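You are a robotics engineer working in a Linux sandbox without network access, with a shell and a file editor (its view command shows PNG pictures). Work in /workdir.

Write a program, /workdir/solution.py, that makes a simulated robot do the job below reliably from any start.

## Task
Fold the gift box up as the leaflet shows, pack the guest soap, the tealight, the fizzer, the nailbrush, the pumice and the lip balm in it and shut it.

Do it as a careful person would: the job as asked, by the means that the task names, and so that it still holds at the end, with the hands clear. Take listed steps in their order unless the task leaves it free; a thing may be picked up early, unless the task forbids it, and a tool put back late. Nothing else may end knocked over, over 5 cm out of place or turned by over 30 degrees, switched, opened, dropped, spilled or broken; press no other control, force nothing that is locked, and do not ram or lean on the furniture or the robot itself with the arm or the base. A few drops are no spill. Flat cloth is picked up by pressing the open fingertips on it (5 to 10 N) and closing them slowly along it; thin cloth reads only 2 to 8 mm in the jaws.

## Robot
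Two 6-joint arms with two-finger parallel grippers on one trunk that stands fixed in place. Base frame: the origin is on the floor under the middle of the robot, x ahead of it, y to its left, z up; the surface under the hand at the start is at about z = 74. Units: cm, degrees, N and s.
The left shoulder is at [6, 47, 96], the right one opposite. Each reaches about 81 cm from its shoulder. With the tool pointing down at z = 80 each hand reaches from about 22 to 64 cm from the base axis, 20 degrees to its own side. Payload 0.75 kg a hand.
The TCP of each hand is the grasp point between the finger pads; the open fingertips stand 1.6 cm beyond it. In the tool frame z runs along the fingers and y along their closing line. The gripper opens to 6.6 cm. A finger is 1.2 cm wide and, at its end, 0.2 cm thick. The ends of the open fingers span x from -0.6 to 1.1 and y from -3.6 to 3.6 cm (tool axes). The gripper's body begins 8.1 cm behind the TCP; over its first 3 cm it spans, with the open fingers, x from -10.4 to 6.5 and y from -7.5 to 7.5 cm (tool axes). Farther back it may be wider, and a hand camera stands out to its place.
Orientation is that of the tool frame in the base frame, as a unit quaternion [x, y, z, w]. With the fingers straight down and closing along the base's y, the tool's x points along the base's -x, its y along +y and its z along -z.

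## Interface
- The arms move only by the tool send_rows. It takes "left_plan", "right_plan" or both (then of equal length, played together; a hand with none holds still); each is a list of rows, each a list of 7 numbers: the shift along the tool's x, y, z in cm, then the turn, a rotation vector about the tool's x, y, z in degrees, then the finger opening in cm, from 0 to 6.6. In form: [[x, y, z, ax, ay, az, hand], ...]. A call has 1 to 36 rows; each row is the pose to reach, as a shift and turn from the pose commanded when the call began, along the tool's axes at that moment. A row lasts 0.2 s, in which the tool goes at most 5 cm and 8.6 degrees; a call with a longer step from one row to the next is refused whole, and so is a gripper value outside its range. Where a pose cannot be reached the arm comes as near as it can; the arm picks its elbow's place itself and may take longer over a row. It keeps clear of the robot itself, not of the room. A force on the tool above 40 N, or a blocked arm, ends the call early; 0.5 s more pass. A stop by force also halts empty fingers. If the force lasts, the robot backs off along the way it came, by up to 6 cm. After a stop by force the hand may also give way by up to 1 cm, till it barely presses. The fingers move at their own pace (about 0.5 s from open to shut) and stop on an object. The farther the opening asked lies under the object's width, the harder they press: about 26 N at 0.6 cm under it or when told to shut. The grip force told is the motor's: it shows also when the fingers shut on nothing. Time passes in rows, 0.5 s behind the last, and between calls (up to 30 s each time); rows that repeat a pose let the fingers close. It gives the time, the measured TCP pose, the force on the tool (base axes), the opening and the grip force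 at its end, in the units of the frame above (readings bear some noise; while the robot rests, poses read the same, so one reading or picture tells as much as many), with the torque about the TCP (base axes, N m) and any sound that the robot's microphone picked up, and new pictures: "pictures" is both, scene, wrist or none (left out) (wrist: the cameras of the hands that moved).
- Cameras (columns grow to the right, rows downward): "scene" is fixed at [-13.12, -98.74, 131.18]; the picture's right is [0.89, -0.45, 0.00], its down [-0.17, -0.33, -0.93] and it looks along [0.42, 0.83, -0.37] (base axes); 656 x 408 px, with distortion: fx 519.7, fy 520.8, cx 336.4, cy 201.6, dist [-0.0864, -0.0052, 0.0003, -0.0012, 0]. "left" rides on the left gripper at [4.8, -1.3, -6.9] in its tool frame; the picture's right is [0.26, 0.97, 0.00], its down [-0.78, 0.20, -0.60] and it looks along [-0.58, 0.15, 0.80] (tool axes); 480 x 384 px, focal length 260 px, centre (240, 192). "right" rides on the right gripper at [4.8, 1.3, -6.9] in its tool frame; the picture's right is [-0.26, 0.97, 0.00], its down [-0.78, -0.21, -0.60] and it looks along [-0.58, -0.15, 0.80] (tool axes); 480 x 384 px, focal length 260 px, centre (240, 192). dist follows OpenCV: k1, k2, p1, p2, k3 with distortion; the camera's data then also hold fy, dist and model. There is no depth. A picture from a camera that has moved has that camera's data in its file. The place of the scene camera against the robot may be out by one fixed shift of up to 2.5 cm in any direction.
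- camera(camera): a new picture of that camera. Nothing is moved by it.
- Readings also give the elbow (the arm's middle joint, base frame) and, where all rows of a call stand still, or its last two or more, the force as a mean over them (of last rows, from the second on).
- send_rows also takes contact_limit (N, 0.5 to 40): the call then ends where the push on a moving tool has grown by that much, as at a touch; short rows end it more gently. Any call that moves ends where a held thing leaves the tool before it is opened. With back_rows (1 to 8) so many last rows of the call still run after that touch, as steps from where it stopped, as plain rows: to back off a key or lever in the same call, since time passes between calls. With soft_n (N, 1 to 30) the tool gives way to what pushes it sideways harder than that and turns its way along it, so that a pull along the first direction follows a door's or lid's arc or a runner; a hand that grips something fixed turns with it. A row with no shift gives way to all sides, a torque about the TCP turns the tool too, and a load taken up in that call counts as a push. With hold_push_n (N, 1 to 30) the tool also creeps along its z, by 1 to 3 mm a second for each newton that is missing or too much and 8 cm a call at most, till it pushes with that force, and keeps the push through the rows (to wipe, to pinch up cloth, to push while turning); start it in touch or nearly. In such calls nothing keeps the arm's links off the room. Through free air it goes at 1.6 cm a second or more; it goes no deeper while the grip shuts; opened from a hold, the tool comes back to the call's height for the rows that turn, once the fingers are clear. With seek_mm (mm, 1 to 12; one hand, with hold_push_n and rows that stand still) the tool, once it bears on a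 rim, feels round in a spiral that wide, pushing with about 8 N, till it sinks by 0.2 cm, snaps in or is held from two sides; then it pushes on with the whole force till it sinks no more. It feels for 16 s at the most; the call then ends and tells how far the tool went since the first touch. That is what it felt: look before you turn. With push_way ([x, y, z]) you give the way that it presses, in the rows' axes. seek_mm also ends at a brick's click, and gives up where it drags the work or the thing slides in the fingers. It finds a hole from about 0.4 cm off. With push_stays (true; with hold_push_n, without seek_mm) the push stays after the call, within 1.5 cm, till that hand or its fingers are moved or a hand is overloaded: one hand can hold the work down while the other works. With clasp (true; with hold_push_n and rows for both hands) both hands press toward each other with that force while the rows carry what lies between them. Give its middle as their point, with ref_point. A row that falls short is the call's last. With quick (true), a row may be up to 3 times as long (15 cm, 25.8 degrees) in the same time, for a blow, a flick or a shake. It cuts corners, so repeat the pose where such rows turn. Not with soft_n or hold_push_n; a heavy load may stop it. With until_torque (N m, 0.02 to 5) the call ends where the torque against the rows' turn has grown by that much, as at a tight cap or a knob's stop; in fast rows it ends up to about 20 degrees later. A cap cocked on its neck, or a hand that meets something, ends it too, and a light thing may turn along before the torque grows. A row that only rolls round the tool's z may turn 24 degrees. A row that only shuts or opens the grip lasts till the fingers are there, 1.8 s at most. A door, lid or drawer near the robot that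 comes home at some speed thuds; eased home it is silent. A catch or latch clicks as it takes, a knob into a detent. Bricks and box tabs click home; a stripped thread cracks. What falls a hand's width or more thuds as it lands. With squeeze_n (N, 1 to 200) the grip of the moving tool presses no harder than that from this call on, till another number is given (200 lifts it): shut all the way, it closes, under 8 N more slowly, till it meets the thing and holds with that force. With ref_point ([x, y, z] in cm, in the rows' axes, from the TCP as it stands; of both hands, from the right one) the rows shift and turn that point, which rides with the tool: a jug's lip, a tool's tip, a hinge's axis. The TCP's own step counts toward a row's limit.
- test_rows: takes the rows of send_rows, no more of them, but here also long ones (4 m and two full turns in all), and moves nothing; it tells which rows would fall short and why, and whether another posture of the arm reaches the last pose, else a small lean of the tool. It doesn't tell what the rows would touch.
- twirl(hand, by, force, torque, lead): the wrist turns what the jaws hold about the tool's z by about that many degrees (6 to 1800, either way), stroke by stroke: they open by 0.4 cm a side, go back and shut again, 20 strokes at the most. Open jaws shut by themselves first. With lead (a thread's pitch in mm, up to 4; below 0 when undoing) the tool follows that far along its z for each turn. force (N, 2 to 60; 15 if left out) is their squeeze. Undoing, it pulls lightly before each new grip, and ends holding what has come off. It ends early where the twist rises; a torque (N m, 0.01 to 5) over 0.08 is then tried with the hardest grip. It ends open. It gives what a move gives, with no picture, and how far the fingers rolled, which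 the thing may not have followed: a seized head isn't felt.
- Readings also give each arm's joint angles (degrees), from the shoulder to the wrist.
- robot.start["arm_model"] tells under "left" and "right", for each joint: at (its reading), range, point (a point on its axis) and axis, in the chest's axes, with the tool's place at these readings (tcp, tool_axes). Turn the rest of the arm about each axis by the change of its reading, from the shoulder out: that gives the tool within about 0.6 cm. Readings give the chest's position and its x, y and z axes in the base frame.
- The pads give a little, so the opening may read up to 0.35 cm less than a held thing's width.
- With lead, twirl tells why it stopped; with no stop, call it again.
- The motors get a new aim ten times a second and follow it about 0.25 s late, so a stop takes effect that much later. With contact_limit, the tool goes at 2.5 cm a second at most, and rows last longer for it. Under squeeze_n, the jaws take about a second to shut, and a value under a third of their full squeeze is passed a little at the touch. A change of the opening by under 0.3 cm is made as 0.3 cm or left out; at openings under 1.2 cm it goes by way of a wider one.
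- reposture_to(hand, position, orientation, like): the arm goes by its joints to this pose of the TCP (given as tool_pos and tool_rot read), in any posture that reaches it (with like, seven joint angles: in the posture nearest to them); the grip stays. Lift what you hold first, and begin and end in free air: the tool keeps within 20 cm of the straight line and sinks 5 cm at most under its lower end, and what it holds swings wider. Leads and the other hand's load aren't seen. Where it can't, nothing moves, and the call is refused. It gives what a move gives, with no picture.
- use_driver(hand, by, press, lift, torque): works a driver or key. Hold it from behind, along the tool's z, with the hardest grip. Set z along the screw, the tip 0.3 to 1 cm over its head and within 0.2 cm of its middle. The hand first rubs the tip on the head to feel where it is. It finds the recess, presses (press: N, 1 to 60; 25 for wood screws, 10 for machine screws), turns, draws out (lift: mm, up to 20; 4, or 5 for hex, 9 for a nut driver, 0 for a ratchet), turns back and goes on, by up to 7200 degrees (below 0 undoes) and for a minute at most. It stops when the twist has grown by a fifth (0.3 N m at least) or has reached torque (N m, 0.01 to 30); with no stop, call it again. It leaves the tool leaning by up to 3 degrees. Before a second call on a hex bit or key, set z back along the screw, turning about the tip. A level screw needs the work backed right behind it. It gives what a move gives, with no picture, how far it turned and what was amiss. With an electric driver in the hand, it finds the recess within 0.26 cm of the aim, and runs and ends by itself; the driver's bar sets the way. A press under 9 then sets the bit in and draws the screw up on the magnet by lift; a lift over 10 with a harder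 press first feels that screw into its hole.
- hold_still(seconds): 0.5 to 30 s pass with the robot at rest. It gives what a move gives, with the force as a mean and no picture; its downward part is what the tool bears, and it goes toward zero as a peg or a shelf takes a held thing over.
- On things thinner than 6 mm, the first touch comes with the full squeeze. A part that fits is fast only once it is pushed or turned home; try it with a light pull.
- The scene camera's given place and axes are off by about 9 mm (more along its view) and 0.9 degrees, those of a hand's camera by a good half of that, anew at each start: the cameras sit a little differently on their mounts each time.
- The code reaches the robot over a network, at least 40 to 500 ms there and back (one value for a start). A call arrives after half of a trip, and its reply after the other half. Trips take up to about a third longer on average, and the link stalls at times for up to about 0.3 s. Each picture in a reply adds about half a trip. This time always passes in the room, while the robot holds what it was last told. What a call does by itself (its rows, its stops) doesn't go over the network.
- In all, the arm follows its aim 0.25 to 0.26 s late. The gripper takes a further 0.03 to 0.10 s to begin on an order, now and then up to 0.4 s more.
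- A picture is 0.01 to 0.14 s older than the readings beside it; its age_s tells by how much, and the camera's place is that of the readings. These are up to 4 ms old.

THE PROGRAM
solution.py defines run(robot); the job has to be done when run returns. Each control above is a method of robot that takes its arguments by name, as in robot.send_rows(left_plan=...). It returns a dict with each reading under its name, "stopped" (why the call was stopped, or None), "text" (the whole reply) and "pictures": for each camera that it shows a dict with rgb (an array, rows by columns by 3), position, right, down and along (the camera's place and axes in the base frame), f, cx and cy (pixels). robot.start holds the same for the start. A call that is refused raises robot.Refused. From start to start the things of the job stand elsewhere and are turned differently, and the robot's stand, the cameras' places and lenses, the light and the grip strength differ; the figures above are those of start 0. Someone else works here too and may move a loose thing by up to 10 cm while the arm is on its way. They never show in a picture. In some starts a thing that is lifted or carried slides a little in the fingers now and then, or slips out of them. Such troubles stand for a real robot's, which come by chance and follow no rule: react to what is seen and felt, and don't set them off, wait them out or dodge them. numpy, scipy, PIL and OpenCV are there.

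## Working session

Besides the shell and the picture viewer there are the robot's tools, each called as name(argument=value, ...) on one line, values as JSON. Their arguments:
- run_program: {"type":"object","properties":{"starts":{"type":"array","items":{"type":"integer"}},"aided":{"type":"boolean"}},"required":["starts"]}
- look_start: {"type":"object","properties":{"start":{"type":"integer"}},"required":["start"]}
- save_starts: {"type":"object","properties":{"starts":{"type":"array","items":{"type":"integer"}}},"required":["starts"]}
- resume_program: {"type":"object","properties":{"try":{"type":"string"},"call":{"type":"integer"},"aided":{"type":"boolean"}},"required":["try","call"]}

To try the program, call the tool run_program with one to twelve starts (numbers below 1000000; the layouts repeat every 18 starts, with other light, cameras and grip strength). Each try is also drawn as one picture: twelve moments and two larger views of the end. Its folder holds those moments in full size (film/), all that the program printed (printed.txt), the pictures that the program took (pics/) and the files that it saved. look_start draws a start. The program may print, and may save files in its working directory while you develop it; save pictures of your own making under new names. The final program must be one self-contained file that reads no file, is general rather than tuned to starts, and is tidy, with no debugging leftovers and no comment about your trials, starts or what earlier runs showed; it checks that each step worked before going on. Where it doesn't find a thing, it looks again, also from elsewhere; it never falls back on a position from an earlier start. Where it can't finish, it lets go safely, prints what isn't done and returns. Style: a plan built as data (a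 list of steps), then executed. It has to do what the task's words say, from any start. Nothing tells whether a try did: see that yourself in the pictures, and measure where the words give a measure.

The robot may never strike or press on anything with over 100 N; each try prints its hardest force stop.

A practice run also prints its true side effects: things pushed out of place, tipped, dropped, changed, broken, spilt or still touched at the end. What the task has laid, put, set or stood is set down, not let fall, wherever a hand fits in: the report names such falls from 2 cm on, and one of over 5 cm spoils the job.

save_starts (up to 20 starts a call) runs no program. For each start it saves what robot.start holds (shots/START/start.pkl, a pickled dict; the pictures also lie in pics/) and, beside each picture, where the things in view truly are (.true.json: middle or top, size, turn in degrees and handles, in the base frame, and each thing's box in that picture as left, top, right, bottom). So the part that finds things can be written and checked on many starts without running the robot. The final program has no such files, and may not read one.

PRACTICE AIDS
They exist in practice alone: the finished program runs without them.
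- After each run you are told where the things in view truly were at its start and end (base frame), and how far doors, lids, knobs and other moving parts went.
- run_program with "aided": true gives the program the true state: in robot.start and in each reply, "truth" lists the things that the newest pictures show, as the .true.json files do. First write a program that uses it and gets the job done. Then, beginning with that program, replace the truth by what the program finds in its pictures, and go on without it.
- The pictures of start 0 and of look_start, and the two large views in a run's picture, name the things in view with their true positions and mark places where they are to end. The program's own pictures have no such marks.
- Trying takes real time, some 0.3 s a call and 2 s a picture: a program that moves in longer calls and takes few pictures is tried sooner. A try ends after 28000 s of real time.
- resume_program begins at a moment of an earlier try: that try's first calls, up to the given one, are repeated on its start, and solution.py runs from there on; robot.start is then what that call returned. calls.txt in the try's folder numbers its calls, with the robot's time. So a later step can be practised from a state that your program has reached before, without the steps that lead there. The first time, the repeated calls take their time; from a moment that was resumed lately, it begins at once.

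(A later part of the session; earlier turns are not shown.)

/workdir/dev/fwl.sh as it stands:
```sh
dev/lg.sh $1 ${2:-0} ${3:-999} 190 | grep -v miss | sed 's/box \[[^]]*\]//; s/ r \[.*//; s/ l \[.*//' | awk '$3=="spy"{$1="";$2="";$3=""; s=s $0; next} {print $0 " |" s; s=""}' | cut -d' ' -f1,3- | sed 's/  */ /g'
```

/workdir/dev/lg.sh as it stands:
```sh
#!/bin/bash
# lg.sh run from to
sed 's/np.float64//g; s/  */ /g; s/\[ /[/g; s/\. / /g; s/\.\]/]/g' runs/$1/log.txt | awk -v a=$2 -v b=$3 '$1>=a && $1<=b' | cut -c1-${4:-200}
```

View /workdir/v/a.png

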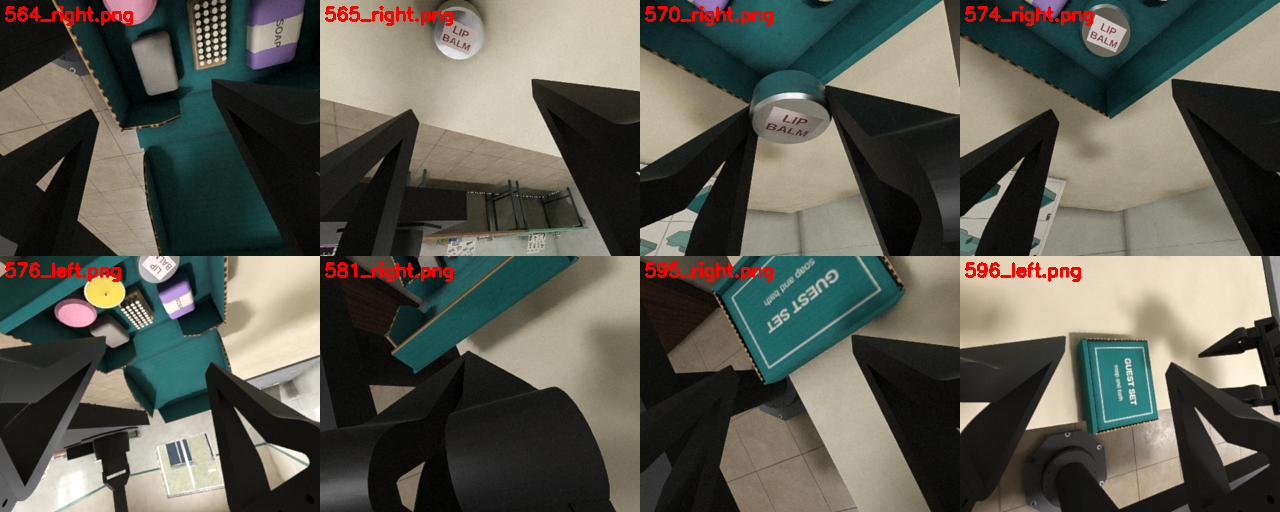

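```bash
cd /workdir && ls runs/08[2-7]*/ | head -70; for r in 082_start157 085_start157 086_start157; do echo == $r; head -c 600 runs/$r/printed.txt; echo; done; cat dev/res157.py
```

```text
runs/082_start133/:
calls.txt
ck_0.pkl
ck_1.pkl
ck_2.pkl
ck_3.pkl
ck_4.pkl
ck_5.pkl
film
film.png
log.pkl
log.txt
pics
printed.txt
solution.py
views.pkl

runs/082_start157/:
calls.txt
ck_0.pkl
ck_1.pkl
ck_2.pkl
ck_3.pkl
ck_4.pkl
ck_5.pkl
film
film.png
log.pkl
log.txt
pics
printed.txt
solution.py
views.pkl

runs/083_start157/:
calls.txt
film
film.png
pics
printed.txt
solution.py

runs/084_start157/:
calls.txt
film
film.png
pics
printed.txt
solution.py

runs/085_start157/:
calls.txt
ck_4.pkl
film
film.png
log.pkl
log.txt
pics
printed.txt
solution.py
views.pkl

runs/086_start157/:
calls.txt
ck_4.pkl
ck_5.pkl
film
film.png
log.pkl
log.txt
== 082_start157
reached step 5, call 202, t 462, real 742

== 085_start157
185 roll the front wall over and lock it: the tabs do not click in.
236 roll the front wall over and lock it: the tabs do not click in.
reached step 4, call 242, t 758, real 474

== 086_start157
reached step 5, call 179, t 417, real 148

_begin=begin
def begin(robot):
    b,st=_begin(robot)
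    for a in b.hands.arms: a.read(robot.start); a.take_up(); a.opening=a.gap; a.steady=False
    b.holder=None; b.depth=dict.fromkeys(b.hands.arms,0.0)
    note('ck',b.box.place,{ab(k):round(v) for k,v in b.box.angles.items() if v},b.doubts)
    b.box=Box(vec(41.3,1.8,180)+OFF,{"front wall":52,"wall top":30,"inner wall":70,"left side":89.5,"right side":90,"left front ear":87,"right front ear":88,"left back ear":-39,"right back ear":-43})
    b.doubts|={k:3.0 for k,v in b.box.angles.items() if v}
    try: b.look("front wall","inner wall")
    except Failed as e: note('LOOK',e)
    return b,st
```

```bash
cd /workdir && cat src/d_box.py | head -150; cat dev/harness.py
```

```text
# ---------------------------------------------------------------- the box

CARD = 0.3


class Panel:
    """A piece of the flat blank in the box's own axes, x across the box and y toward the lid.
    The first two corners are the ends of the crease that joins it to its parent."""

    def __init__(self, parent, *corners):
        self.parent = parent
        self.corners = np.array([(x, y, CARD / 2) for x, y in corners])
        self.crease = self.corners[:2].mean(0)
        along = np.abs(unit(self.corners[1] - self.corners[0]))
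        out = unit((self.corners[2] - self.crease) * (1 - along))
        self.axes = np.column_stack([out, along, UP])
        self.length, self.half, _ = ((self.corners - self.crease) @ self.axes).max(0)

    def edges(self):
        """The ends of each edge and the way out of the panel there."""
        for a, b in zip(self.corners, np.roll(self.corners, -1, 0)):
            normal = unit(np.cross(b - a, UP))
            yield a, b, normal * np.sign(normal @ (a - self.corners.mean(0)))


def whole(parent, *corners):
    """A panel across the box's middle, from its corners on one side."""
    first, *others = corners
    return Panel(parent, (-first[0], first[1]), *corners, *((-x, y) for x, y in reversed(others)))


def pair(name, parent, *corners):
    """A panel on each side of the box, from its corners on the right."""
    return {side + " " + name: Panel(parent.replace("its", side), *((sign * x, y) for x, y in corners))
            for side, sign in (("right", 1), ("left", -1))}


PANELS = {"base": whole(None, (9.15, -7.4), (9.15, 7.42)),
          "front wall": whole("base", (9.15, -7.4), (9.15, -12.11)),
          "wall top": whole("front wall", (8.82, -12.11), (8.8, -12.77)),
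          "inner wall": whole("wall top", (8.8, -12.77), (8.64, -17.4)),
          **pair("tab", "inner wall", (3.4, -17.4), (6.4, -17.4), (6.4, -17.7), (3.4, -17.7)),
          **pair("side", "base", (9.15, -7.07), (9.15, 7.07), (13.89, 7.07), (13.89, -7.07)),
          **pair("front ear", "its side", (9.35, -7.07), (13.7, -7.07), (13.7, -11), (12.8, -12.99), (9.35, -12.99)),
          **pair("back ear", "its side", (9.35, 7.07), (13.7, 7.07), (13.7, 10.4), (12.7, 12.35), (9.35, 12.35)),
          "back wall": whole("base", (9.15, 7.42), (9.15, 12.11)),
          "lid": whole("back wall", (8.72, 12.11), (8.72, 25.9)),
          **pair("wing", "lid", (8.72, 12.4), (8.72, 25.22), (12.62, 23.62), (12.62, 16.85), (11.65, 15.03),
                 (10.68, 13.72), (9.6, 12.87)),
          "flap": whole("lid", (8.2, 25.9), (7.12, 29.8))}


def family(panel):
    """A panel and all that hang on it."""
    return [panel] + [name for child in PANELS if PANELS[child].parent == panel for name in family(child)]


def rolled(wall, fold):
    """The angles of the front's three creases, when its inner half is folded so far over."""
    top = min(max(fold / 2, fold - 14), 90)
    return {"front wall": wall, "wall top": top, "inner wall": fold - top}


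def hinged(shift, rot, name, angle):
    """A shift and turn, with a turn about a panel's crease on the flat blank put before them."""
    panel = PANELS[name]
    bend = turn(angle * vec(panel.axes[1, 0], -panel.axes[0, 0], 0))
    return shift + rot @ (panel.crease - bend @ panel.crease), rot @ bend


class Box:
    """Where the box lies (x, y and turn), how far each crease is bent, and how far it is tipped back:
    from 0, on its base, to 1, on its back wall."""

    def __init__(self, place, angles=None, tip=0.0):
        self.place = np.array(place, float)
        self.angles = dict.fromkeys(PANELS, 0.0) | (angles or {})
        self.tip = tip
        self.slope = self.angles["back wall"] + self.angles["lid"]
        flat = self.origin, self.axes = vec(place[0], place[1], TABLE), rot_z(place[2])
        self.carried = {"base": hinged(*flat, "back wall", -tip * self.angles["back wall"]) if tip else flat}

    def bent(self, angles):
        return Box(self.place, self.angles | angles, self.tip)

    def at(self, place):
        return Box(place, self.angles, self.tip)

    def tipped(self, tip):
        return Box(self.place, self.angles, tip)

    def moved_by(self, crease):
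        """The panels that move when a crease bends."""
        hanging = family(crease)
        return [name for name in PANELS if name not in hanging] if self.tip and crease == "back wall" else hanging

    def point(self, x, y, z=0.0):
        return self.origin + self.way(x, y, z)

    def way(self, x, y, z=0.0):
        return self.axes @ (x, y, z)

    def carry(self, name):
        """The shift and turn that take a panel's points on the flat blank to where they are now."""
        if name not in self.carried:
            self.carried[name] = hinged(*self.carry(PANELS[name].parent), name, self.angles[name])
        return self.carried[name]

    def frame(self, name):
        """The middle of a panel's crease, and its axes: out from the crease, along it, and off its inner face."""
        shift, rot = self.carry(name)
        return shift + rot @ PANELS[name].crease, rot @ PANELS[name].axes

    def on(self, name, out, along=0.0, off=0.0):
        crease, axes = self.frame(name)
        return crease + axes @ (out, along, off)

    def corners(self, name):
        shift, rot = self.carry(name)
        return shift + PANELS[name].corners @ rot.T

    def blocks(self, without=()):
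        """The panels as blocks: middle, axes and half size."""
        return [(self.on(name, panel.length / 2), self.frame(name)[1], vec(panel.length / 2, panel.half, CARD / 2))
                for name, panel in PANELS.items() if name not in without and "tab" not in name]


# ---------------------------------------------------------------- the hands' shape and what is in their way

ROBOT_BODY = [(vec(0, 0, 76), np.eye(3), vec(19.7, 70, 9)), (vec(0, 0, 100), np.eye(3), vec(12, 35, 40))]


def finger_points(opening):
    """Points on the edges of the fingers, from the middle of the fingertips, and the room that each wants."""
    points = [(x, side * (opening / 2 + y), -d, 0.09 * d - 0.12)
              for side in (1, -1) for d in (0, 0.6, 1.2, 1.9, 2.7, 3.6, 4.6, 5.7, 7)
              for x in (-0.47 - 0.35 * d, 0.47 + 0.21 * d) for y in (0, min(0.26 + 0.41 * d, 2.2))]
    return np.array(points)


def hand_balls(opening):
    """Balls that fill the hand: middle and radius. The first eight are the fingers."""
    fingers = [(-0.07 * d, side * (opening / 2 + 0.6 * r), -d, r) for d, r in ((1, 0.8), (3, 1.4), (5.5, 2), (8, 2.2))
               for side in (1, -1)]
    rail = [(-0.4, y, -11.2, 2.3) for y in (-5.6, -2.8, 0, 2.8, 5.6)]
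    return np.array(fingers + rail + [(-8.4, 0, -11, 3), (-4.5, 0, -12.5, 2.5), (4.4, 0, -9.3, 2.6),
                                      (0, 0, -14.5, 3.7), (0, 0, -18, 3.5), (0, 0, -21.6, 3.5)])

import pickle, base64, zlib, time, traceback, builtins
np.set_printoptions(suppress=True, linewidth=200, precision=2)
LOG=[]; VIEWS=[]; OFF=np.zeros(3); ASSIST=False; UNTIL=None; STEPS=None; BRIEF=[]; STEP=-1; SPY=()
def note(*a): LOG.append('%d %.0f '%(REC.n,REC.t)+' '.join(map(str,a)))
def print(*a): note('##',*a); BRIEF.append('%d '%REC.n+' '.join(map(str,a)).replace('Trying to ','')[:110])
def tname(p): return p.replace(' wing',' lid wing').replace('flap','lid flap')
ab=lambda k:''.join(w[0] for w in k.split()).upper() if ' ' in k else k
class Rec:
    def __init__(s, robot, n0=0):
        s.robot=robot; s.start=robot.start; s.Refused=robot.Refused; s.log=[]; s.n=n0; s.truth={}; s.fresh={}; s.hands=None; s.t=0; s._old={}
        s.eat(robot.start)
    def eat(s, r):
        s.t=r.get('time',s.t)
        if r.get('truth') and r.get('pictures'):
            s.fresh={t['name'].replace('gift box ',''):t for t in r['truth']}; s.truth.update(s.fresh)
    def __getattr__(s, k):
        f=getattr(s.robot,k)
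        def g(**kw):
            spy=k=='send_rows' and STEP in SPY
            if spy: kw['pictures']='both'
            try: r=f(**kw)
            except s.Refused as e: note('REFUSED',k,e); raise
            s.n+=1; s.eat(r)
            e=dict(n=s.n,call=k,kw=kw,reply={a:b for a,b in r.items() if a not in('pictures','truth')},pics=list(r.get('pictures',{})))
            if s.hands is not None: e['arms']={a.name:dict(aim=a.aim.copy(),cal=a.calibration.copy(),drag=a.drag.copy()) for a in s.hands.arms}
            s.log.append(e)
            x=[l for l in r.get('text','').split('\n') if l and (not l.startswith(('left','right','time','chest','taken','stops so','stopped')) or 'reach' in l)]
            if r.get('stopped') or x: note('!!',(r.get('stopped') or '')[:90],x)
            if spy and s.hands is not None: note('spy',s.news(),s.where())
            return r
        return g
    def where(s):
        t=s.truth.get('gift box')
        if not t: return ''
        p=vec(*t['centre'][:2],t['yaw'])+OFF; R=rot_z(p[2])
        return 'box %s '%p.round(1)+' '.join('%s %s F%s'%(a.name[0],((a.pose(np.array(s.log[-1]['reply'][a.name+'_joint angles'])[[0,1,3,4,5,6]])[0]-vec(*p[:2],74))@R).round(1),(np.array(s.log[-1]['reply'][a.name+'_wrist_force'])@R).round()) for a in s.hands.arms)
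    def news(s):
        now={ab(k):'%.0f'%(t['now']+0.01) for k,t in sorted(s.fresh.items()) if 'now' in t}
        out=' '.join('%s=%s'%(k,v) for k,v in now.items() if abs(float(s._old.get(k,0))-float(v))>0.9); s._old.update(now); return out
def true_box(b):
    t=REC.fresh.get('gift box'); place=vec(*t['centre'][:2],t['yaw'])+OFF if t else None
    return place,{p:REC.fresh[tname(p)]['now'] for p in PANELS if 'now' in REC.fresh.get(tname(p),{})}
_view=Hands.view
def _logged(self,arm):
    v=_view(self,arm)
    VIEWS.append(dict(n=REC.n,arm=arm.name,joints=arm.joints.copy(),gap=arm.gap,cal=arm.calibration.copy(),png=cv2.imencode('.png',v.rgb)[1].tobytes(),f=v.focal,c=v.centre,truth=dict(REC.truth),fresh=list(REC.fresh),off=OFF.copy(),other=self.other(arm).joints.copy()))
    return v
Hands.view=_logged
_track=track; SHARES=[]
def track(*a):
    r=_track(*a); SHARES.append(round(r[2],2)); return r
_glance=Bench.glance
def glance(b,arm,search=False):
    before=b.box; doubts=dict(b.doubts); SHARES.clear(); ok=_glance(b,arm,search)
    VIEWS[-1].update(prior=(before.place,before.angles,doubts),post=(b.box.place,b.box.angles,dict(b.doubts)),search=search)
    place,ang=true_box(b); s='glance %s%s #%d %s'%(arm.name[0],'*'*search,len(VIEWS)-1,SHARES)
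    s+=' '+' '.join('%s=%.0f~%.0f'%(ab(p),b.box.angles[p],b.doubts[p]) for p in PANELS if doubts[p]>4 or abs(b.box.angles[p]-before.angles[p])>3)
    if place is not None:
        if b.box.tip: place=place+vec(*(b.box.point(0,0)-b.box.carry('base')[0])[:2],0); s+=' TIP'
        e=wrap(b.box.place-place); bad={p:a for p,a in ang.items() if abs(a-b.box.angles[p])>5}
        s+=' err %s | %s'%(e.round(1),REC.news())
        if bad: s+=' BAD '+' '.join('%s %.0f/%.0f'%(ab(p),b.box.angles[p],a) for p,a in bad.items())
        if ASSIST:
            if np.hypot(*e[:2])>0.7 or abs(e[2])>2.5: b.box=b.box.at(place); s+=' SETPLACE'
            bad|={p:a for p,a in ang.items() if b.doubts[p]>4.9}
            b.box=b.box.bent(bad); b.doubts|={p:2.0 for p in bad}; ok=True
    else: s+=' at %s'%b.box.place.round(1)
    note(s); return ok
Bench.glance=glance
_shift=Bench.shift
def shift(b,place): note('shift',b.box.place.round(1),b.box.tip,'->',place.round(1)); _shift(b,place)
Bench.shift=shift
_prep=Bench.prepare
def prepare(b,make,liked):
    arm,T=_prep(b,make,liked); note('prepared',arm.name,'q',arm.aim.round(),'hold',b.holder[0].aim.round()); return arm,T
Bench.prepare=prepare
_run=Bench.run; SPLIT=False 
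def run_(b,arm,stroke,T,touches,speed=5.0,rest=1,**o):
    if SPLIT and STEP in SPY and not arm.steady and not (b.holder and b.holder[0] is arm) and (SPLIT is True or stroke.touches[0].opening<1):
        for t in touches[:-1]: _run(b,arm,stroke,T,[t],speed,0,**o)
        touches=touches[-1:]
    return _run(b,arm,stroke,T,touches,speed,rest,**o)
Bench.run=run_
_miss=Bench.miss
def miss(b,arm,stroke,touch):
    m=_miss(b,arm,stroke,touch); note('   miss',(m@rot_z(b.box.place[2])).round(2),'F',(arm.force@rot_z(b.box.place[2])).round()); return m
Bench.miss=miss
_sight=sight_ware
def sight_ware(b,views,name,*a):
    r=_sight(b,views,name,*a); t=REC.fresh.get(name); VIEWS[-1]['ware']=name
    note('sight #%d'%(len(VIEWS)-1),name,r,b.wares.get(name),t and (vec(*t['centre'][:2],t['yaw'])+OFF).round(1)); return r
_held=Haul.held_by
def held_by(h,arm): note('gap %.2f of %.1f'%(arm.gap,h.width)); return _held(h,arm)
Haul.held_by=held_by
def checkpoint(b,name,index):
    h=b.holder and (b.hands.arms.index(b.holder[0]),[(t.point,t.force,t.into,t.opening,t.pitch,t.box.tip) for t in b.holder[1].touches],tuple(b.holder[1][1:]),b.holder[2])
    st=dict(n=REC.n,arms=[dict(a.__dict__) for a in b.hands.arms],place=b.box.place,angles=b.box.angles,tip=b.box.tip,holder=h,depth=list(b.depth.values()),off=OFF.copy(),index=index,first=FIRST,
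        rest={k:v for k,v in b.__dict__.items() if k not in('hands','box','holder','depth')})
    pickle.dump(st,open('ck_%s.pkl'%name,'wb'))
def begin(robot):
    global REC,FIRST
    sts=[pickle.loads(zlib.decompress(base64.b64decode(s))) for s in STATE]
    now=np.array([np.array(robot.start[n+'_joint angles'])[[0,1,3,4,5,6]] for n in('left','right')])
    st=min(sts,key=lambda s:np.abs(np.array([a['joints'] for a in s['arms']])-now).sum()) if sts and robot.start['time']>1 else None
    REC=Rec(robot,st['n'] if st else 0); hands=Hands(REC); REC.hands=hands; b=Bench(hands)
    if st:
        for a,d in zip(hands.arms,st['arms']): a.__dict__.update(d)
        b.__dict__.update(st['rest']); b.box=Box(st['place'],st['angles'],st.get('tip',0)); b.depth=dict(zip(hands.arms,st['depth'])); OFF[:]=st['off']; FIRST=st['first']
        if st['holder']:
            i,t,rest,held=st['holder']; b.holder=hands.arms[i],Stroke([Touch(p,b.box.tipped(r[3] if r else 0),f,*r[:3]) for p,f,*r in t],*rest),held
    return b,st
def save(b):
    pickle.dump(REC.log,open('log.pkl','wb')); open('log.txt','w').write('\n'.join(LOG)+'\n')
    pickle.dump(dict(views=VIEWS,cal={a.name:a.calibration for a in b.hands.arms}),open('views.pkl','wb'))
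    builtins.print('\n'.join(BRIEF[-5:]))
def run(robot):
    global FIRST,STEP
    t0=time.time(); b,st=begin(robot); k=-1
    try:
        if not st:
            if not attempt(b,Step('find',chart_table)): return
            FIRST=b.box.place; VIEWS[0]['place']=FIRST; g=REC.truth.get('gift box')
            if g: OFF[:]=wrap(FIRST-vec(*g['centre'][:2],g['yaw']))
            note('charted',FIRST,'off',OFF,'edge',b.edge,'leaflet',b.leaflet[0],{n[:3]:p.round(1).tolist() for n,p in b.wares.items()})
        plan=make_plan(Box(FIRST))
        for k in range(st['index'] if st else 0,min(st['index']+STEPS,len(plan)) if st and STEPS else UNTIL or len(plan)):
            STEP=k; checkpoint(b,str(k),k); note('== step',k,plan[k].what)
            if not attempt(b,plan[k],TRIES): break
        else: k+=1; checkpoint(b,str(k),k)
        attempt(b,Step('clear',finish),1)
    except Exception: print(traceback.format_exc()[-700:]); BRIEF.append(LOG[-1][-400:])
    finally:
        BRIEF.append('reached step %d, call %d, t %.0f, real %.0f'%(k,REC.n,REC.t,time.time()-t0)); save(b)
TRIES=9
```

```bash
cd /workdir && dev/fwl.sh 085_start157 | cut -c1-210 | head -120
```

```text
140 ck [40.69 1.07 177.5 ] {'RS': 92, 'LS': 89, 'RFE': 89, 'LFE': 80, 'RBE': -43, 'LBE': -35} {'base': 0.0, 'front wall': 0.0, 'wall top': 0.0, 'inner wall': 0.0, 'right tab': 0.0, 'left |
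142 glance l* #0 [(0.86)] err [0 0.2 0.4] | FW=52 IW=70 LFE=87 LS=90 RBE=-44 RFE=88 RS=90 WT=30 |
142 == step 4 roll the front wall over and lock it |
145 glance r #1 [(0.79)] err [-0 0.1 0.3] | | 
150 glance l #2 [(0.93)] err [0.1 0.2 -0.2] | | LBE=-39 
150 prepared left q [28 21 112 60 37 -15] hold [42 51 87 60 33 130] |
151 ww roll_ gap 6.60 ff 0.0 tip [-0.46 -5.64 5.05] F [7 -8 4] clicks 0 | FW=78 LS=89 RFE=89
152 ww roll_ gap 5.28 ff 0.7 tip [-0.12 -6.7 5.07] F [0 -2 -7] clicks 0 | FW=69
153 ww roll_ gap 4.95 ff 0.6 tip [-0.21 -6.24 4.28] F [8 -9 3] clicks 0 | FW=73 IW=75 WT=33
154 ww roll_ gap 4.35 ff 9.9 tip [-0.26 -6.23 3.62] F [7 -13 2] clicks 0 | FW=75 IW=97 WT=24
155 ww roll_ gap 4.35 ff 9.6 tip [-0.2 -6.23 3.61] F [6 -13 4] clicks 0 | FW=76
156 ww roll_ gap 4.15 ff 5.0 tip [-0.26 -5.77 2.97] F [7 -13 5] clicks 0 | FW=85 IW=99 WT=28
157 ww roll_ gap 4.08 ff 3.0 tip [-0.18 -5.68 2.7 ] F [5 -12 4] clicks 0 | FW=87 IW=98 WT=31
158 ww roll_ gap 3.65 ff 2.2 tip [-0.08 -5.84 1.6 ] F [-1 -4 5] clicks 0 | IW=100 WT=38
159 ww roll_ gap 3.38 ff 3.5 tip [0.04 -6.01 0.6 ] F [1 -4 15] clicks 0 | FW=84 IW=97 WT=42
160 ww roll_ gap 3.17 ff 20.0 tip [0.07 -6.01 0.56] F [-10 9 -1] clicks 0 | FW=85 IW=109 WT=30
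161 ww roll_ gap 3.12 ff 23.4 tip [0.1 -6.02 0.54] F [-13 13 -6] clicks 0 | IW=114 WT=25
162 ww roll_ gap 3.10 ff 23.5 tip [0.27 -6.16 0.54] F [-13 15 -7] clicks 0 | FW=86 IW=116 WT=23
163 ww pinch gap 3.10 ff 23.2 tip [0.33 -6.27 0.58] F [-8 15 -8] clicks 0 | IW=118 WT=22
164 ww pinch gap 2.75 ff 24.0 tip [0.68 -6.82 0.55] F [11 -9 1] clicks 0 | FW=88 IW=124 LS=90 WT=23
165 ww pinch gap 0.85 ff 21.7 tip [0.24 -7.7 0.51] F [12 -12 4] clicks 0 | FW=91 IW=121 RFE=90 RS=91 WT=58
166 ww click gap 1.52 ff 3.2 tip [0.23 -7.42 1.62] F [1 -1 -9] clicks 0 | FW=90 IW=116 RBE=-43 WT=55
167 ww click gap 0.85 ff 15.3 tip [0.07 -7.57 1.71] F [-6 4 -2] clicks 0 | FW=91 IW=120 WT=59
168 ww click gap 0.85 ff 14.6 tip [0.07 -7.59 1.62] F [-3 1 14] clicks 0 | IW=119 WT=60
169 ww click gap 0.85 ff 15.1 tip [0.06 -7.58 1.58] F [-0 -3 16] clicks 0 | WT=61
170 ww click gap 0.85 ff 15.3 tip [0.08 -7.59 1.18] F [-0 -1 17] clicks 0 | IW=118
171 ww click gap 0.85 ff 15.0 tip [0.12 -7.6 1.18] F [5 -7 -1] clicks 0 | 
172 ww click gap 1.65 ff 2.3 tip [0.18 -7.23 1.81] F [-3 2 -8] clicks 0 | FW=89 IW=113 WT=55
173 ww click gap 0.85 ff 19.2 tip [0.12 -7.49 1.8 ] F [-2 -0 -8] clicks 0 | FW=91 IW=120 WT=59
174 ww click gap 0.85 ff 18.9 tip [0.08 -7.48 1.81] F [1 -3 13] clicks 0 | WT=60
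175 ww click gap 0.85 ff 18.4 tip [0.1 -7.5 1.76] F [1 -2 18] clicks 0 | IW=119
176 ww click gap 0.85 ff 18.9 tip [0.06 -7.45 1.72] F [0 -2 22] clicks 0 | WT=61
177 ww click gap 0.85 ff 18.9 tip [0.04 -7.52 1.67] F [3 -5 -4] clicks 0 | 
178 ww click gap 1.52 ff 2.1 tip [-0.03 -7.22 2.13] F [1 -1 -7] clicks 0 | FW=90 IW=114 WT=54
179 ww click gap 0.82 ff 24.8 tip [-0.11 -7.45 2.13] F [-5 3 0] clicks 0 | FW=91 IW=121 WT=59
180 ww click gap 0.82 ff 25.1 tip [-0.1 -7.46 2.13] F [-0 -1 16] clicks 0 | IW=120 WT=60
181 ww click gap 0.82 ff 24.8 tip [-0.1 -7.46 2.13] F [3 -5 22] clicks 0 | IW=119
182 ww click gap 0.82 ff 25.0 tip [-0.12 -7.43 2.13] F [-1 1 26] clicks 0 | WT=61
183 ww click gap 0.82 ff 24.8 tip [-0.11 -7.45 2.13] F [1 -2 1] clicks 0 | 
184 ww click gap 2.45 ff 0.3 tip [-0.15 -6.88 2.19] F [1 -2 -1] clicks 0 | FW=88 IW=103 WT=54
185 ww click gap 6.60 ff 0.0 tip [0.18 -6.98 7.88] F [-2 2 -6] clicks 0 | FW=52 IW=74 RFE=88 WT=30
185 ## Trying to roll the front wall over and lock it: the tabs do not click in. |
190 glance l* #3 [(0.83)] FW=52~2 WT=89~4 IW=19~4 err [0 0.1 -0.3] | BAD WT 89/30 IW 19/74 | 
192 glance r #4 [(0.72)] WT=85~3 IW=19~3 err [-0 0.5 0.5] | BAD WT 85/30 IW 19/74 | 
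197 glance l #5 [(0.94)] err [0.3 0.3 -1.5] | BAD WT 84/30 IW 19/74 | 
197 prepared left q [27 22 111 59 39 -17] hold [43 51 86 59 33 132] |
198 ww roll_ gap 6.60 ff 0.0 tip [-0.21 -5.67 5.18] F [8 -7 3] clicks 0 | FW=76 RFE=89
199 ww roll_ gap 5.20 ff 0.0 tip [-0.04 -6.7 4.97] F [-0 -2 -7] clicks 0 | FW=69
200 ww roll_ gap 4.92 ff 1.1 tip [-0.05 -6.29 4.35] F [8 -8 3] clicks 0 | FW=72 IW=76 WT=31
201 ww roll_ gap 4.38 ff 10.1 tip [-0.18 -6.06 3.78] F [8 -12 4] clicks 0 | FW=78 IW=98 WT=20
202 ww roll_ gap 4.12 ff 4.4 tip [-0.22 -5.68 2.93] F [6 -12 2] clicks 0 | FW=86 IW=101 RFE=90 WT=27
203 ww roll_ gap 4.20 ff 6.4 tip [-0.16 -5.42 2.88] F [1 -7 6] clicks 0 | FW=89 IW=98
204 !! stopped in row 3 (left hand): the held thing left the tool; the commanded pose is now the [] |
205 ww roll_ gap 3.77 ff 4.7 tip [-0.01 -5.68 1.51] F [0 -8 3] clicks 0 | FW=84 IW=96 RFE=89 WT=40 FW=86 IW=94 WT=39
206 ww roll_ gap 3.38 ff 2.3 tip [0.13 -5.89 0.55] F [1 -6 17] clicks 0 | FW=84 IW=98
207 ww roll_ gap 3.20 ff 20.6 tip [0.17 -5.96 0.51] F [-8 6 1] clicks 0 | FW=85 IW=109 WT=29
208 ww roll_ gap 3.17 ff 20.0 tip [0.16 -5.93 0.58] F [-9 9 -1] clicks 0 | IW=111 WT=27
209 ww roll_ gap 3.15 ff 24.7 tip [0.17 -5.96 0.54] F [-11 12 -4] clicks 0 | IW=115 WT=23
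210 ww pinch gap 3.12 ff 23.6 tip [0.26 -6.04 0.55] F [-12 15 -6] clicks 0 | IW=117 WT=21
211 ww pinch gap 3.08 ff 23.8 tip [0.68 -6.64 0.6 ] F [9 -4 3] clicks 0 | FW=86 IW=126 WT=12
212 ww pinch gap 3.00 ff 24.7 tip [0.69 -6.79 0.51] F [9 -5 3] clicks 0 | RFE=90
213 ww pinch gap 3.00 ff 21.3 tip [0.52 -6.86 0.52] F [8 -5 2] clicks 0 | FW=87 WT=13
214 ww pinch gap 3.00 ff 21.2 tip [0.47 -6.93 0.57] F [7 -5 2] clicks 0 | LS=91
215 ww pinch gap 2.10 ff 25.3 tip [0.18 -7.56 0.61] F [6 -4 4] clicks 0 | FW=90 IW=132 WT=26
216 ww pinch gap 0.88 ff 25.1 tip [-0.21 -8.14 0.56] F [13 -13 6] clicks 0 | FW=91 IW=120 RS=92 WT=59
217 ww click gap 1.65 ff 2.9 tip [-0.11 -7.8 1.44] F [-6 3 -9] clicks 0 | FW=90 IW=116 WT=52
218 ww click gap 0.85 ff 12.6 tip [-0.15 -8.11 1.44] F [-2 -2 -9] clicks 0 | FW=91 IW=121 WT=58
219 ww click gap 0.85 ff 12.6 tip [-0.14 -8.11 1.4 ] F [1 -5 12] clicks 0 | IW=120 WT=60
220 ww click gap 0.85 ff 12.3 tip [-0.15 -8.09 1.18] F [3 -7 14] clicks 0 | IW=119 WT=61
221 ww click gap 0.88 ff 11.9 tip [-0.06 -8.17 0.64] F [-1 -5 13] clicks 0 | 
222 ww click gap 0.85 ff 12.5 tip [-0.03 -8.12 0.6 ] F [-6 1 -10] clicks 0 | 
223 ww click gap 1.65 ff 2.5 tip [0.02 -7.76 1.62] F [-2 0 -8] clicks 0 | FW=90 IW=116 WT=52
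224 ww click gap 0.82 ff 18.3 tip [0.01 -8.1 1.58] F [-1 -2 -8] clicks 0 | FW=91 IW=121 WT=58
225 ww click gap 0.85 ff 17.6 tip [-0.02 -8.07 1.58] F [1 -6 16] clicks 0 | IW=120 WT=60
226 ww click gap 0.85 ff 18.6 tip [-0.07 -8.01 1.49] F [1 -5 21] clicks 0 | IW=119
227 ww click gap 0.85 ff 18.4 tip [-0.05 -8.11 1.09] F [5 -9 21] clicks 0 | WT=61
228 ww click gap 0.85 ff 18.3 tip [-0.1 -8.06 1.13] F [-3 -1 -4] clicks 0 | 
229 ww click gap 1.55 ff 2.6 tip [-0.09 -7.78 1.41] F [-4 1 -8] clicks 0 | FW=90 IW=116 WT=54
230 ww click gap 0.82 ff 24.5 tip [-0.13 -8.04 1.41] F [-4 0 -2] clicks 0 | FW=91 IW=121 WT=59
231 ww click gap 0.82 ff 25.2 tip [-0.13 -8 1.45] F [6 -10 13] clicks 0 | IW=120
232 ww click gap 0.82 ff 24.8 tip [-0.11 -8.02 1.4 ] F [-1 -3 17] clicks 0 | WT=60
233 ww click gap 0.82 ff 24.7 tip [-0.12 -8.01 1.36] F [4 -9 22] clicks 0 | IW=119
234 ww click gap 0.82 ff 24.9 tip [-0.11 -7.97 1.4 ] F [2 -5 1] clicks 0 | 
235 ww click gap 2.45 ff 2.9 tip [-0.14 -7.25 1.64] F [-1 -1 0] clicks 0 | FW=89 IW=109 WT=49
236 ww click gap 6.60 ff 0.0 tip [0.28 -7.06 7.83] F [1 -1 -6] clicks 0 | FW=52 IW=80 RFE=89 WT=30
236 ## Trying to roll the front wall over and lock it: the tabs do not click in. |
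```

```bash
cd /workdir && dev/fwl.sh 086_start157 | cut -c1-170 | grep -v "^.*glance" | head -40; echo; dev/fwl.sh 087_start157 | cut -c1-170 | grep -v "^.*glance" | head -40; grep -c . runs/085_start157/calls.txt; grep -i "click" runs/081_start157/calls.txt | head
```

```text
143 TRUE ([40.7, 1.3, 74.2], -180.0) {'RS': 90, 'LS': 89, 'RFE': 88, 'LFE': 83, 'RBE': -44, 'LBE': -39} |
145 TRUE {'RS': 90, 'LS': 89, 'RFE': 88, 'LFE': 83, 'RBE': -44, 'LBE': -39} |
145 == step 4 roll the front wall over and lock it |
153 prepared left q [21 24 119 70 37 -34] hold [42 49 90 62 32 128] |
154 ww roll_ gap 4.53 ff 0.2 tip [0.12 -11.06 7 ] F [7 -8 3] clicks 0 | FW=75 IW=7 LS=86 RFE=89 WT=8
155 ww roll_ gap 4.45 ff 0.0 tip [0.35 -7.49 6.51] F [7 -13 3] clicks 0 | FW=91 IW=12 RFE=91 WT=26
156 ww roll_ gap 4.92 ff 0.1 tip [0.37 -6.62 5.64] F [8 -11 5] clicks 0 | WT=45
157 ww roll_ gap 5.20 ff 0.1 tip [0.32 -6.4 5.23] F [8 -9 4] clicks 0 | LS=87 WT=56
158 ww roll_ gap 5.25 ff 0.7 tip [0.31 -6.27 4.88] F [5 -6 8] clicks 0 | WT=61
159 ww roll_ gap 4.95 ff 0.1 tip [0.31 -6.18 4 ] F [7 -7 6] clicks 0 | LS=89 WT=83
160 ww roll_ gap 4.95 ff 0.1 tip [0.25 -6.09 3.83] F [4 -4 6] clicks 0 | IW=11 WT=86
161 ww roll_ gap 4.20 ff 0.1 tip [0.25 -5.68 3.41] F [5 -10 6] clicks 0 | IW=15 LS=90 RFE=90 WT=98
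162 ww roll_ gap 4.10 ff 3.6 tip [0.18 -5.69 2.87] F [7 -15 9] clicks 0 | IW=26
163 ww roll_ gap 4.12 ff 4.2 tip [0.18 -5.61 2.83] F [9 -17 10] clicks 0 | IW=27
164 ww roll_ gap 3.67 ff 5.8 tip [0.11 -5.88 1.69] F [0 -5 10] clicks 0 | IW=42
165 ww roll_ gap 3.38 ff 4.5 tip [0.1 -6.05 0.6 ] F [-4 1 14] clicks 0 | IW=49
166 ww roll_ gap 2.73 ff 9.8 tip [0.12 -6.3 0.6 ] F [-6 5 -1] clicks 0 | FW=90 IW=58
167 ww roll_ gap 2.30 ff 20.8 tip [0.1 -6.6 0.61] F [-3 1 -2] clicks 0 | FW=89 IW=71 WT=90
168 ww roll_ gap 1.52 ff 13.6 tip [0.09 -6.96 0.57] F [-2 1 -1] clicks 0 | IW=99 WT=73
169 ww pinch gap 0.85 ff 21.0 tip [0.1 -7.29 0.56] F [-6 9 -2] clicks 0 | FW=90 IW=109 WT=71
170 ww click gap 1.65 ff 0.1 tip [0.26 -7.44 1.85] F [-0 -2 -6] clicks 0 | WT=70
171 ww click gap 0.88 ff 10.1 tip [0.13 -7.32 2.03] F [-6 8 -1] clicks 0 | WT=71
172 !! ['heard: click, click'] |
172 ww click gap 0.88 ff 10.2 tip [0.15 -7.34 1.89] F [5 -4 13] clicks 2 | IW=100 WT=80
173 ww click gap 0.88 ff 10.7 tip [0.15 -7.34 1.89] F [3 -3 0] clicks 2 | 
174 ww click gap 2.38 ff 0.0 tip [-0.08 -7.06 2 ] F [3 -3 -3] clicks 2 | IW=99
175 ww click gap 6.58 ff 0.1 tip [0 -7.21 7.93] F [0 1 -6] clicks 2 | 

143 TRUE ([40.7, 1.3, 74.2], -180.0) {'RS': 90, 'LS': 89, 'RFE': 88, 'LFE': 83, 'RBE': -44, 'LBE': -39} |
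145 TRUE {'RS': 90, 'LS': 89, 'RFE': 88, 'LFE': 83, 'RBE': -44, 'LBE': -39} |
145 == step 4 roll the front wall over and lock it |
153 prepared left q [21 24 119 70 37 -34] hold [42 49 90 62 32 127] |
154 ww roll_ gap 4.45 ff 0.0 tip [0.06 -11.15 6.99] F [6 -7 4] clicks 0 | FW=74 IW=7 LS=86 RFE=89 WT=8
155 ww roll_ gap 4.28 ff 0.0 tip [0.5 -7.33 6.42] F [6 -11 4] clicks 0 | FW=91 IW=12 RFE=91 WT=27
156 ww roll_ gap 4.03 ff 0.8 tip [0.51 -6.39 5.64] F [2 -6 7] clicks 0 | WT=48
157 ww roll_ gap 4.05 ff 1.9 tip [0.67 -6.26 4.73] F [4 -4 7] clicks 0 | LS=87 RFE=90 WT=67
158 ww roll_ gap 3.55 ff 1.2 tip [0.67 -6.45 3.71] F [4 -5 7] clicks 0 | FW=87 LS=90 WT=97
159 ww roll_ gap 3.88 ff 0.7 tip [0.41 -5.95 3.54] F [6 -9 7] clicks 0 | FW=88 IW=17 WT=98
160 ww roll_ gap 3.95 ff 2.5 tip [0.36 -5.84 3.33] F [8 -12 9] clicks 0 | IW=19
161 ww roll_ gap 4.00 ff 3.2 tip [0.23 -5.84 2.9 ] F [8 -15 7] clicks 0 | IW=29
162 ww roll_ gap 4.03 ff 4.0 tip [0.17 -5.73 2.68] F [7 -15 9] clicks 0 | FW=89 IW=31
163 ww roll_ gap 3.67 ff 4.6 tip [0.03 -5.85 1.64] F [-3 -2 10] clicks 0 | FW=90 IW=43 RS=91
164 ww roll_ gap 3.35 ff 3.3 tip [0.12 -6.02 0.55] F [2 -5 16] clicks 0 | FW=91 IW=49
165 ww roll_ gap 2.77 ff 10.5 tip [0.1 -6.33 0.6 ] F [-8 5 2] clicks 0 | FW=90 IW=58
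166 ww roll_ gap 2.25 ff 14.7 tip [0.19 -6.6 0.52] F [-3 0 -3] clicks 0 | FW=89 IW=73 WT=89
167 ww roll_ gap 1.62 ff 19.1 tip [0.11 -6.93 0.57] F [-5 4 -2] clicks 0 | IW=95 WT=75
168 ww pinch gap 0.85 ff 20.1 tip [0.11 -7.21 0.56] F [-4 6 -3] clicks 0 | FW=90 IW=109 WT=71
169 ww click gap 1.65 ff 0.1 tip [0 -7.17 2.21] F [-7 8 -5] clicks 0 | WT=70
170 ww click gap 0.85 ff 17.5 tip [0.09 -7.23 2.25] F [-6 7 -0] clicks 0 | WT=71
171 ww click gap 0.85 ff 17.2 tip [0.06 -7.32 2.12] F [1 -0 14] clicks 0 | IW=106 WT=74
172 !! ['heard: click, click'] |
172 ww click gap 0.85 ff 17.5 tip [0.01 -7.26 2.03] F [3 -3 20] clicks 2 | IW=100 WT=81
173 ww click gap 0.85 ff 17.4 tip [0.06 -7.27 1.98] F [3 -1 -0] clicks 2 | 
174 ww click gap 2.35 ff 0.1 tip [-0.15 -7.16 2.09] F [3 -2 -2] clicks 2 | IW=99 WT=80
175 ww click gap 6.60 ff 0.0 tip [-0 -7.14 8.05] F [-2 2 -5] clicks 2 | 
363
```

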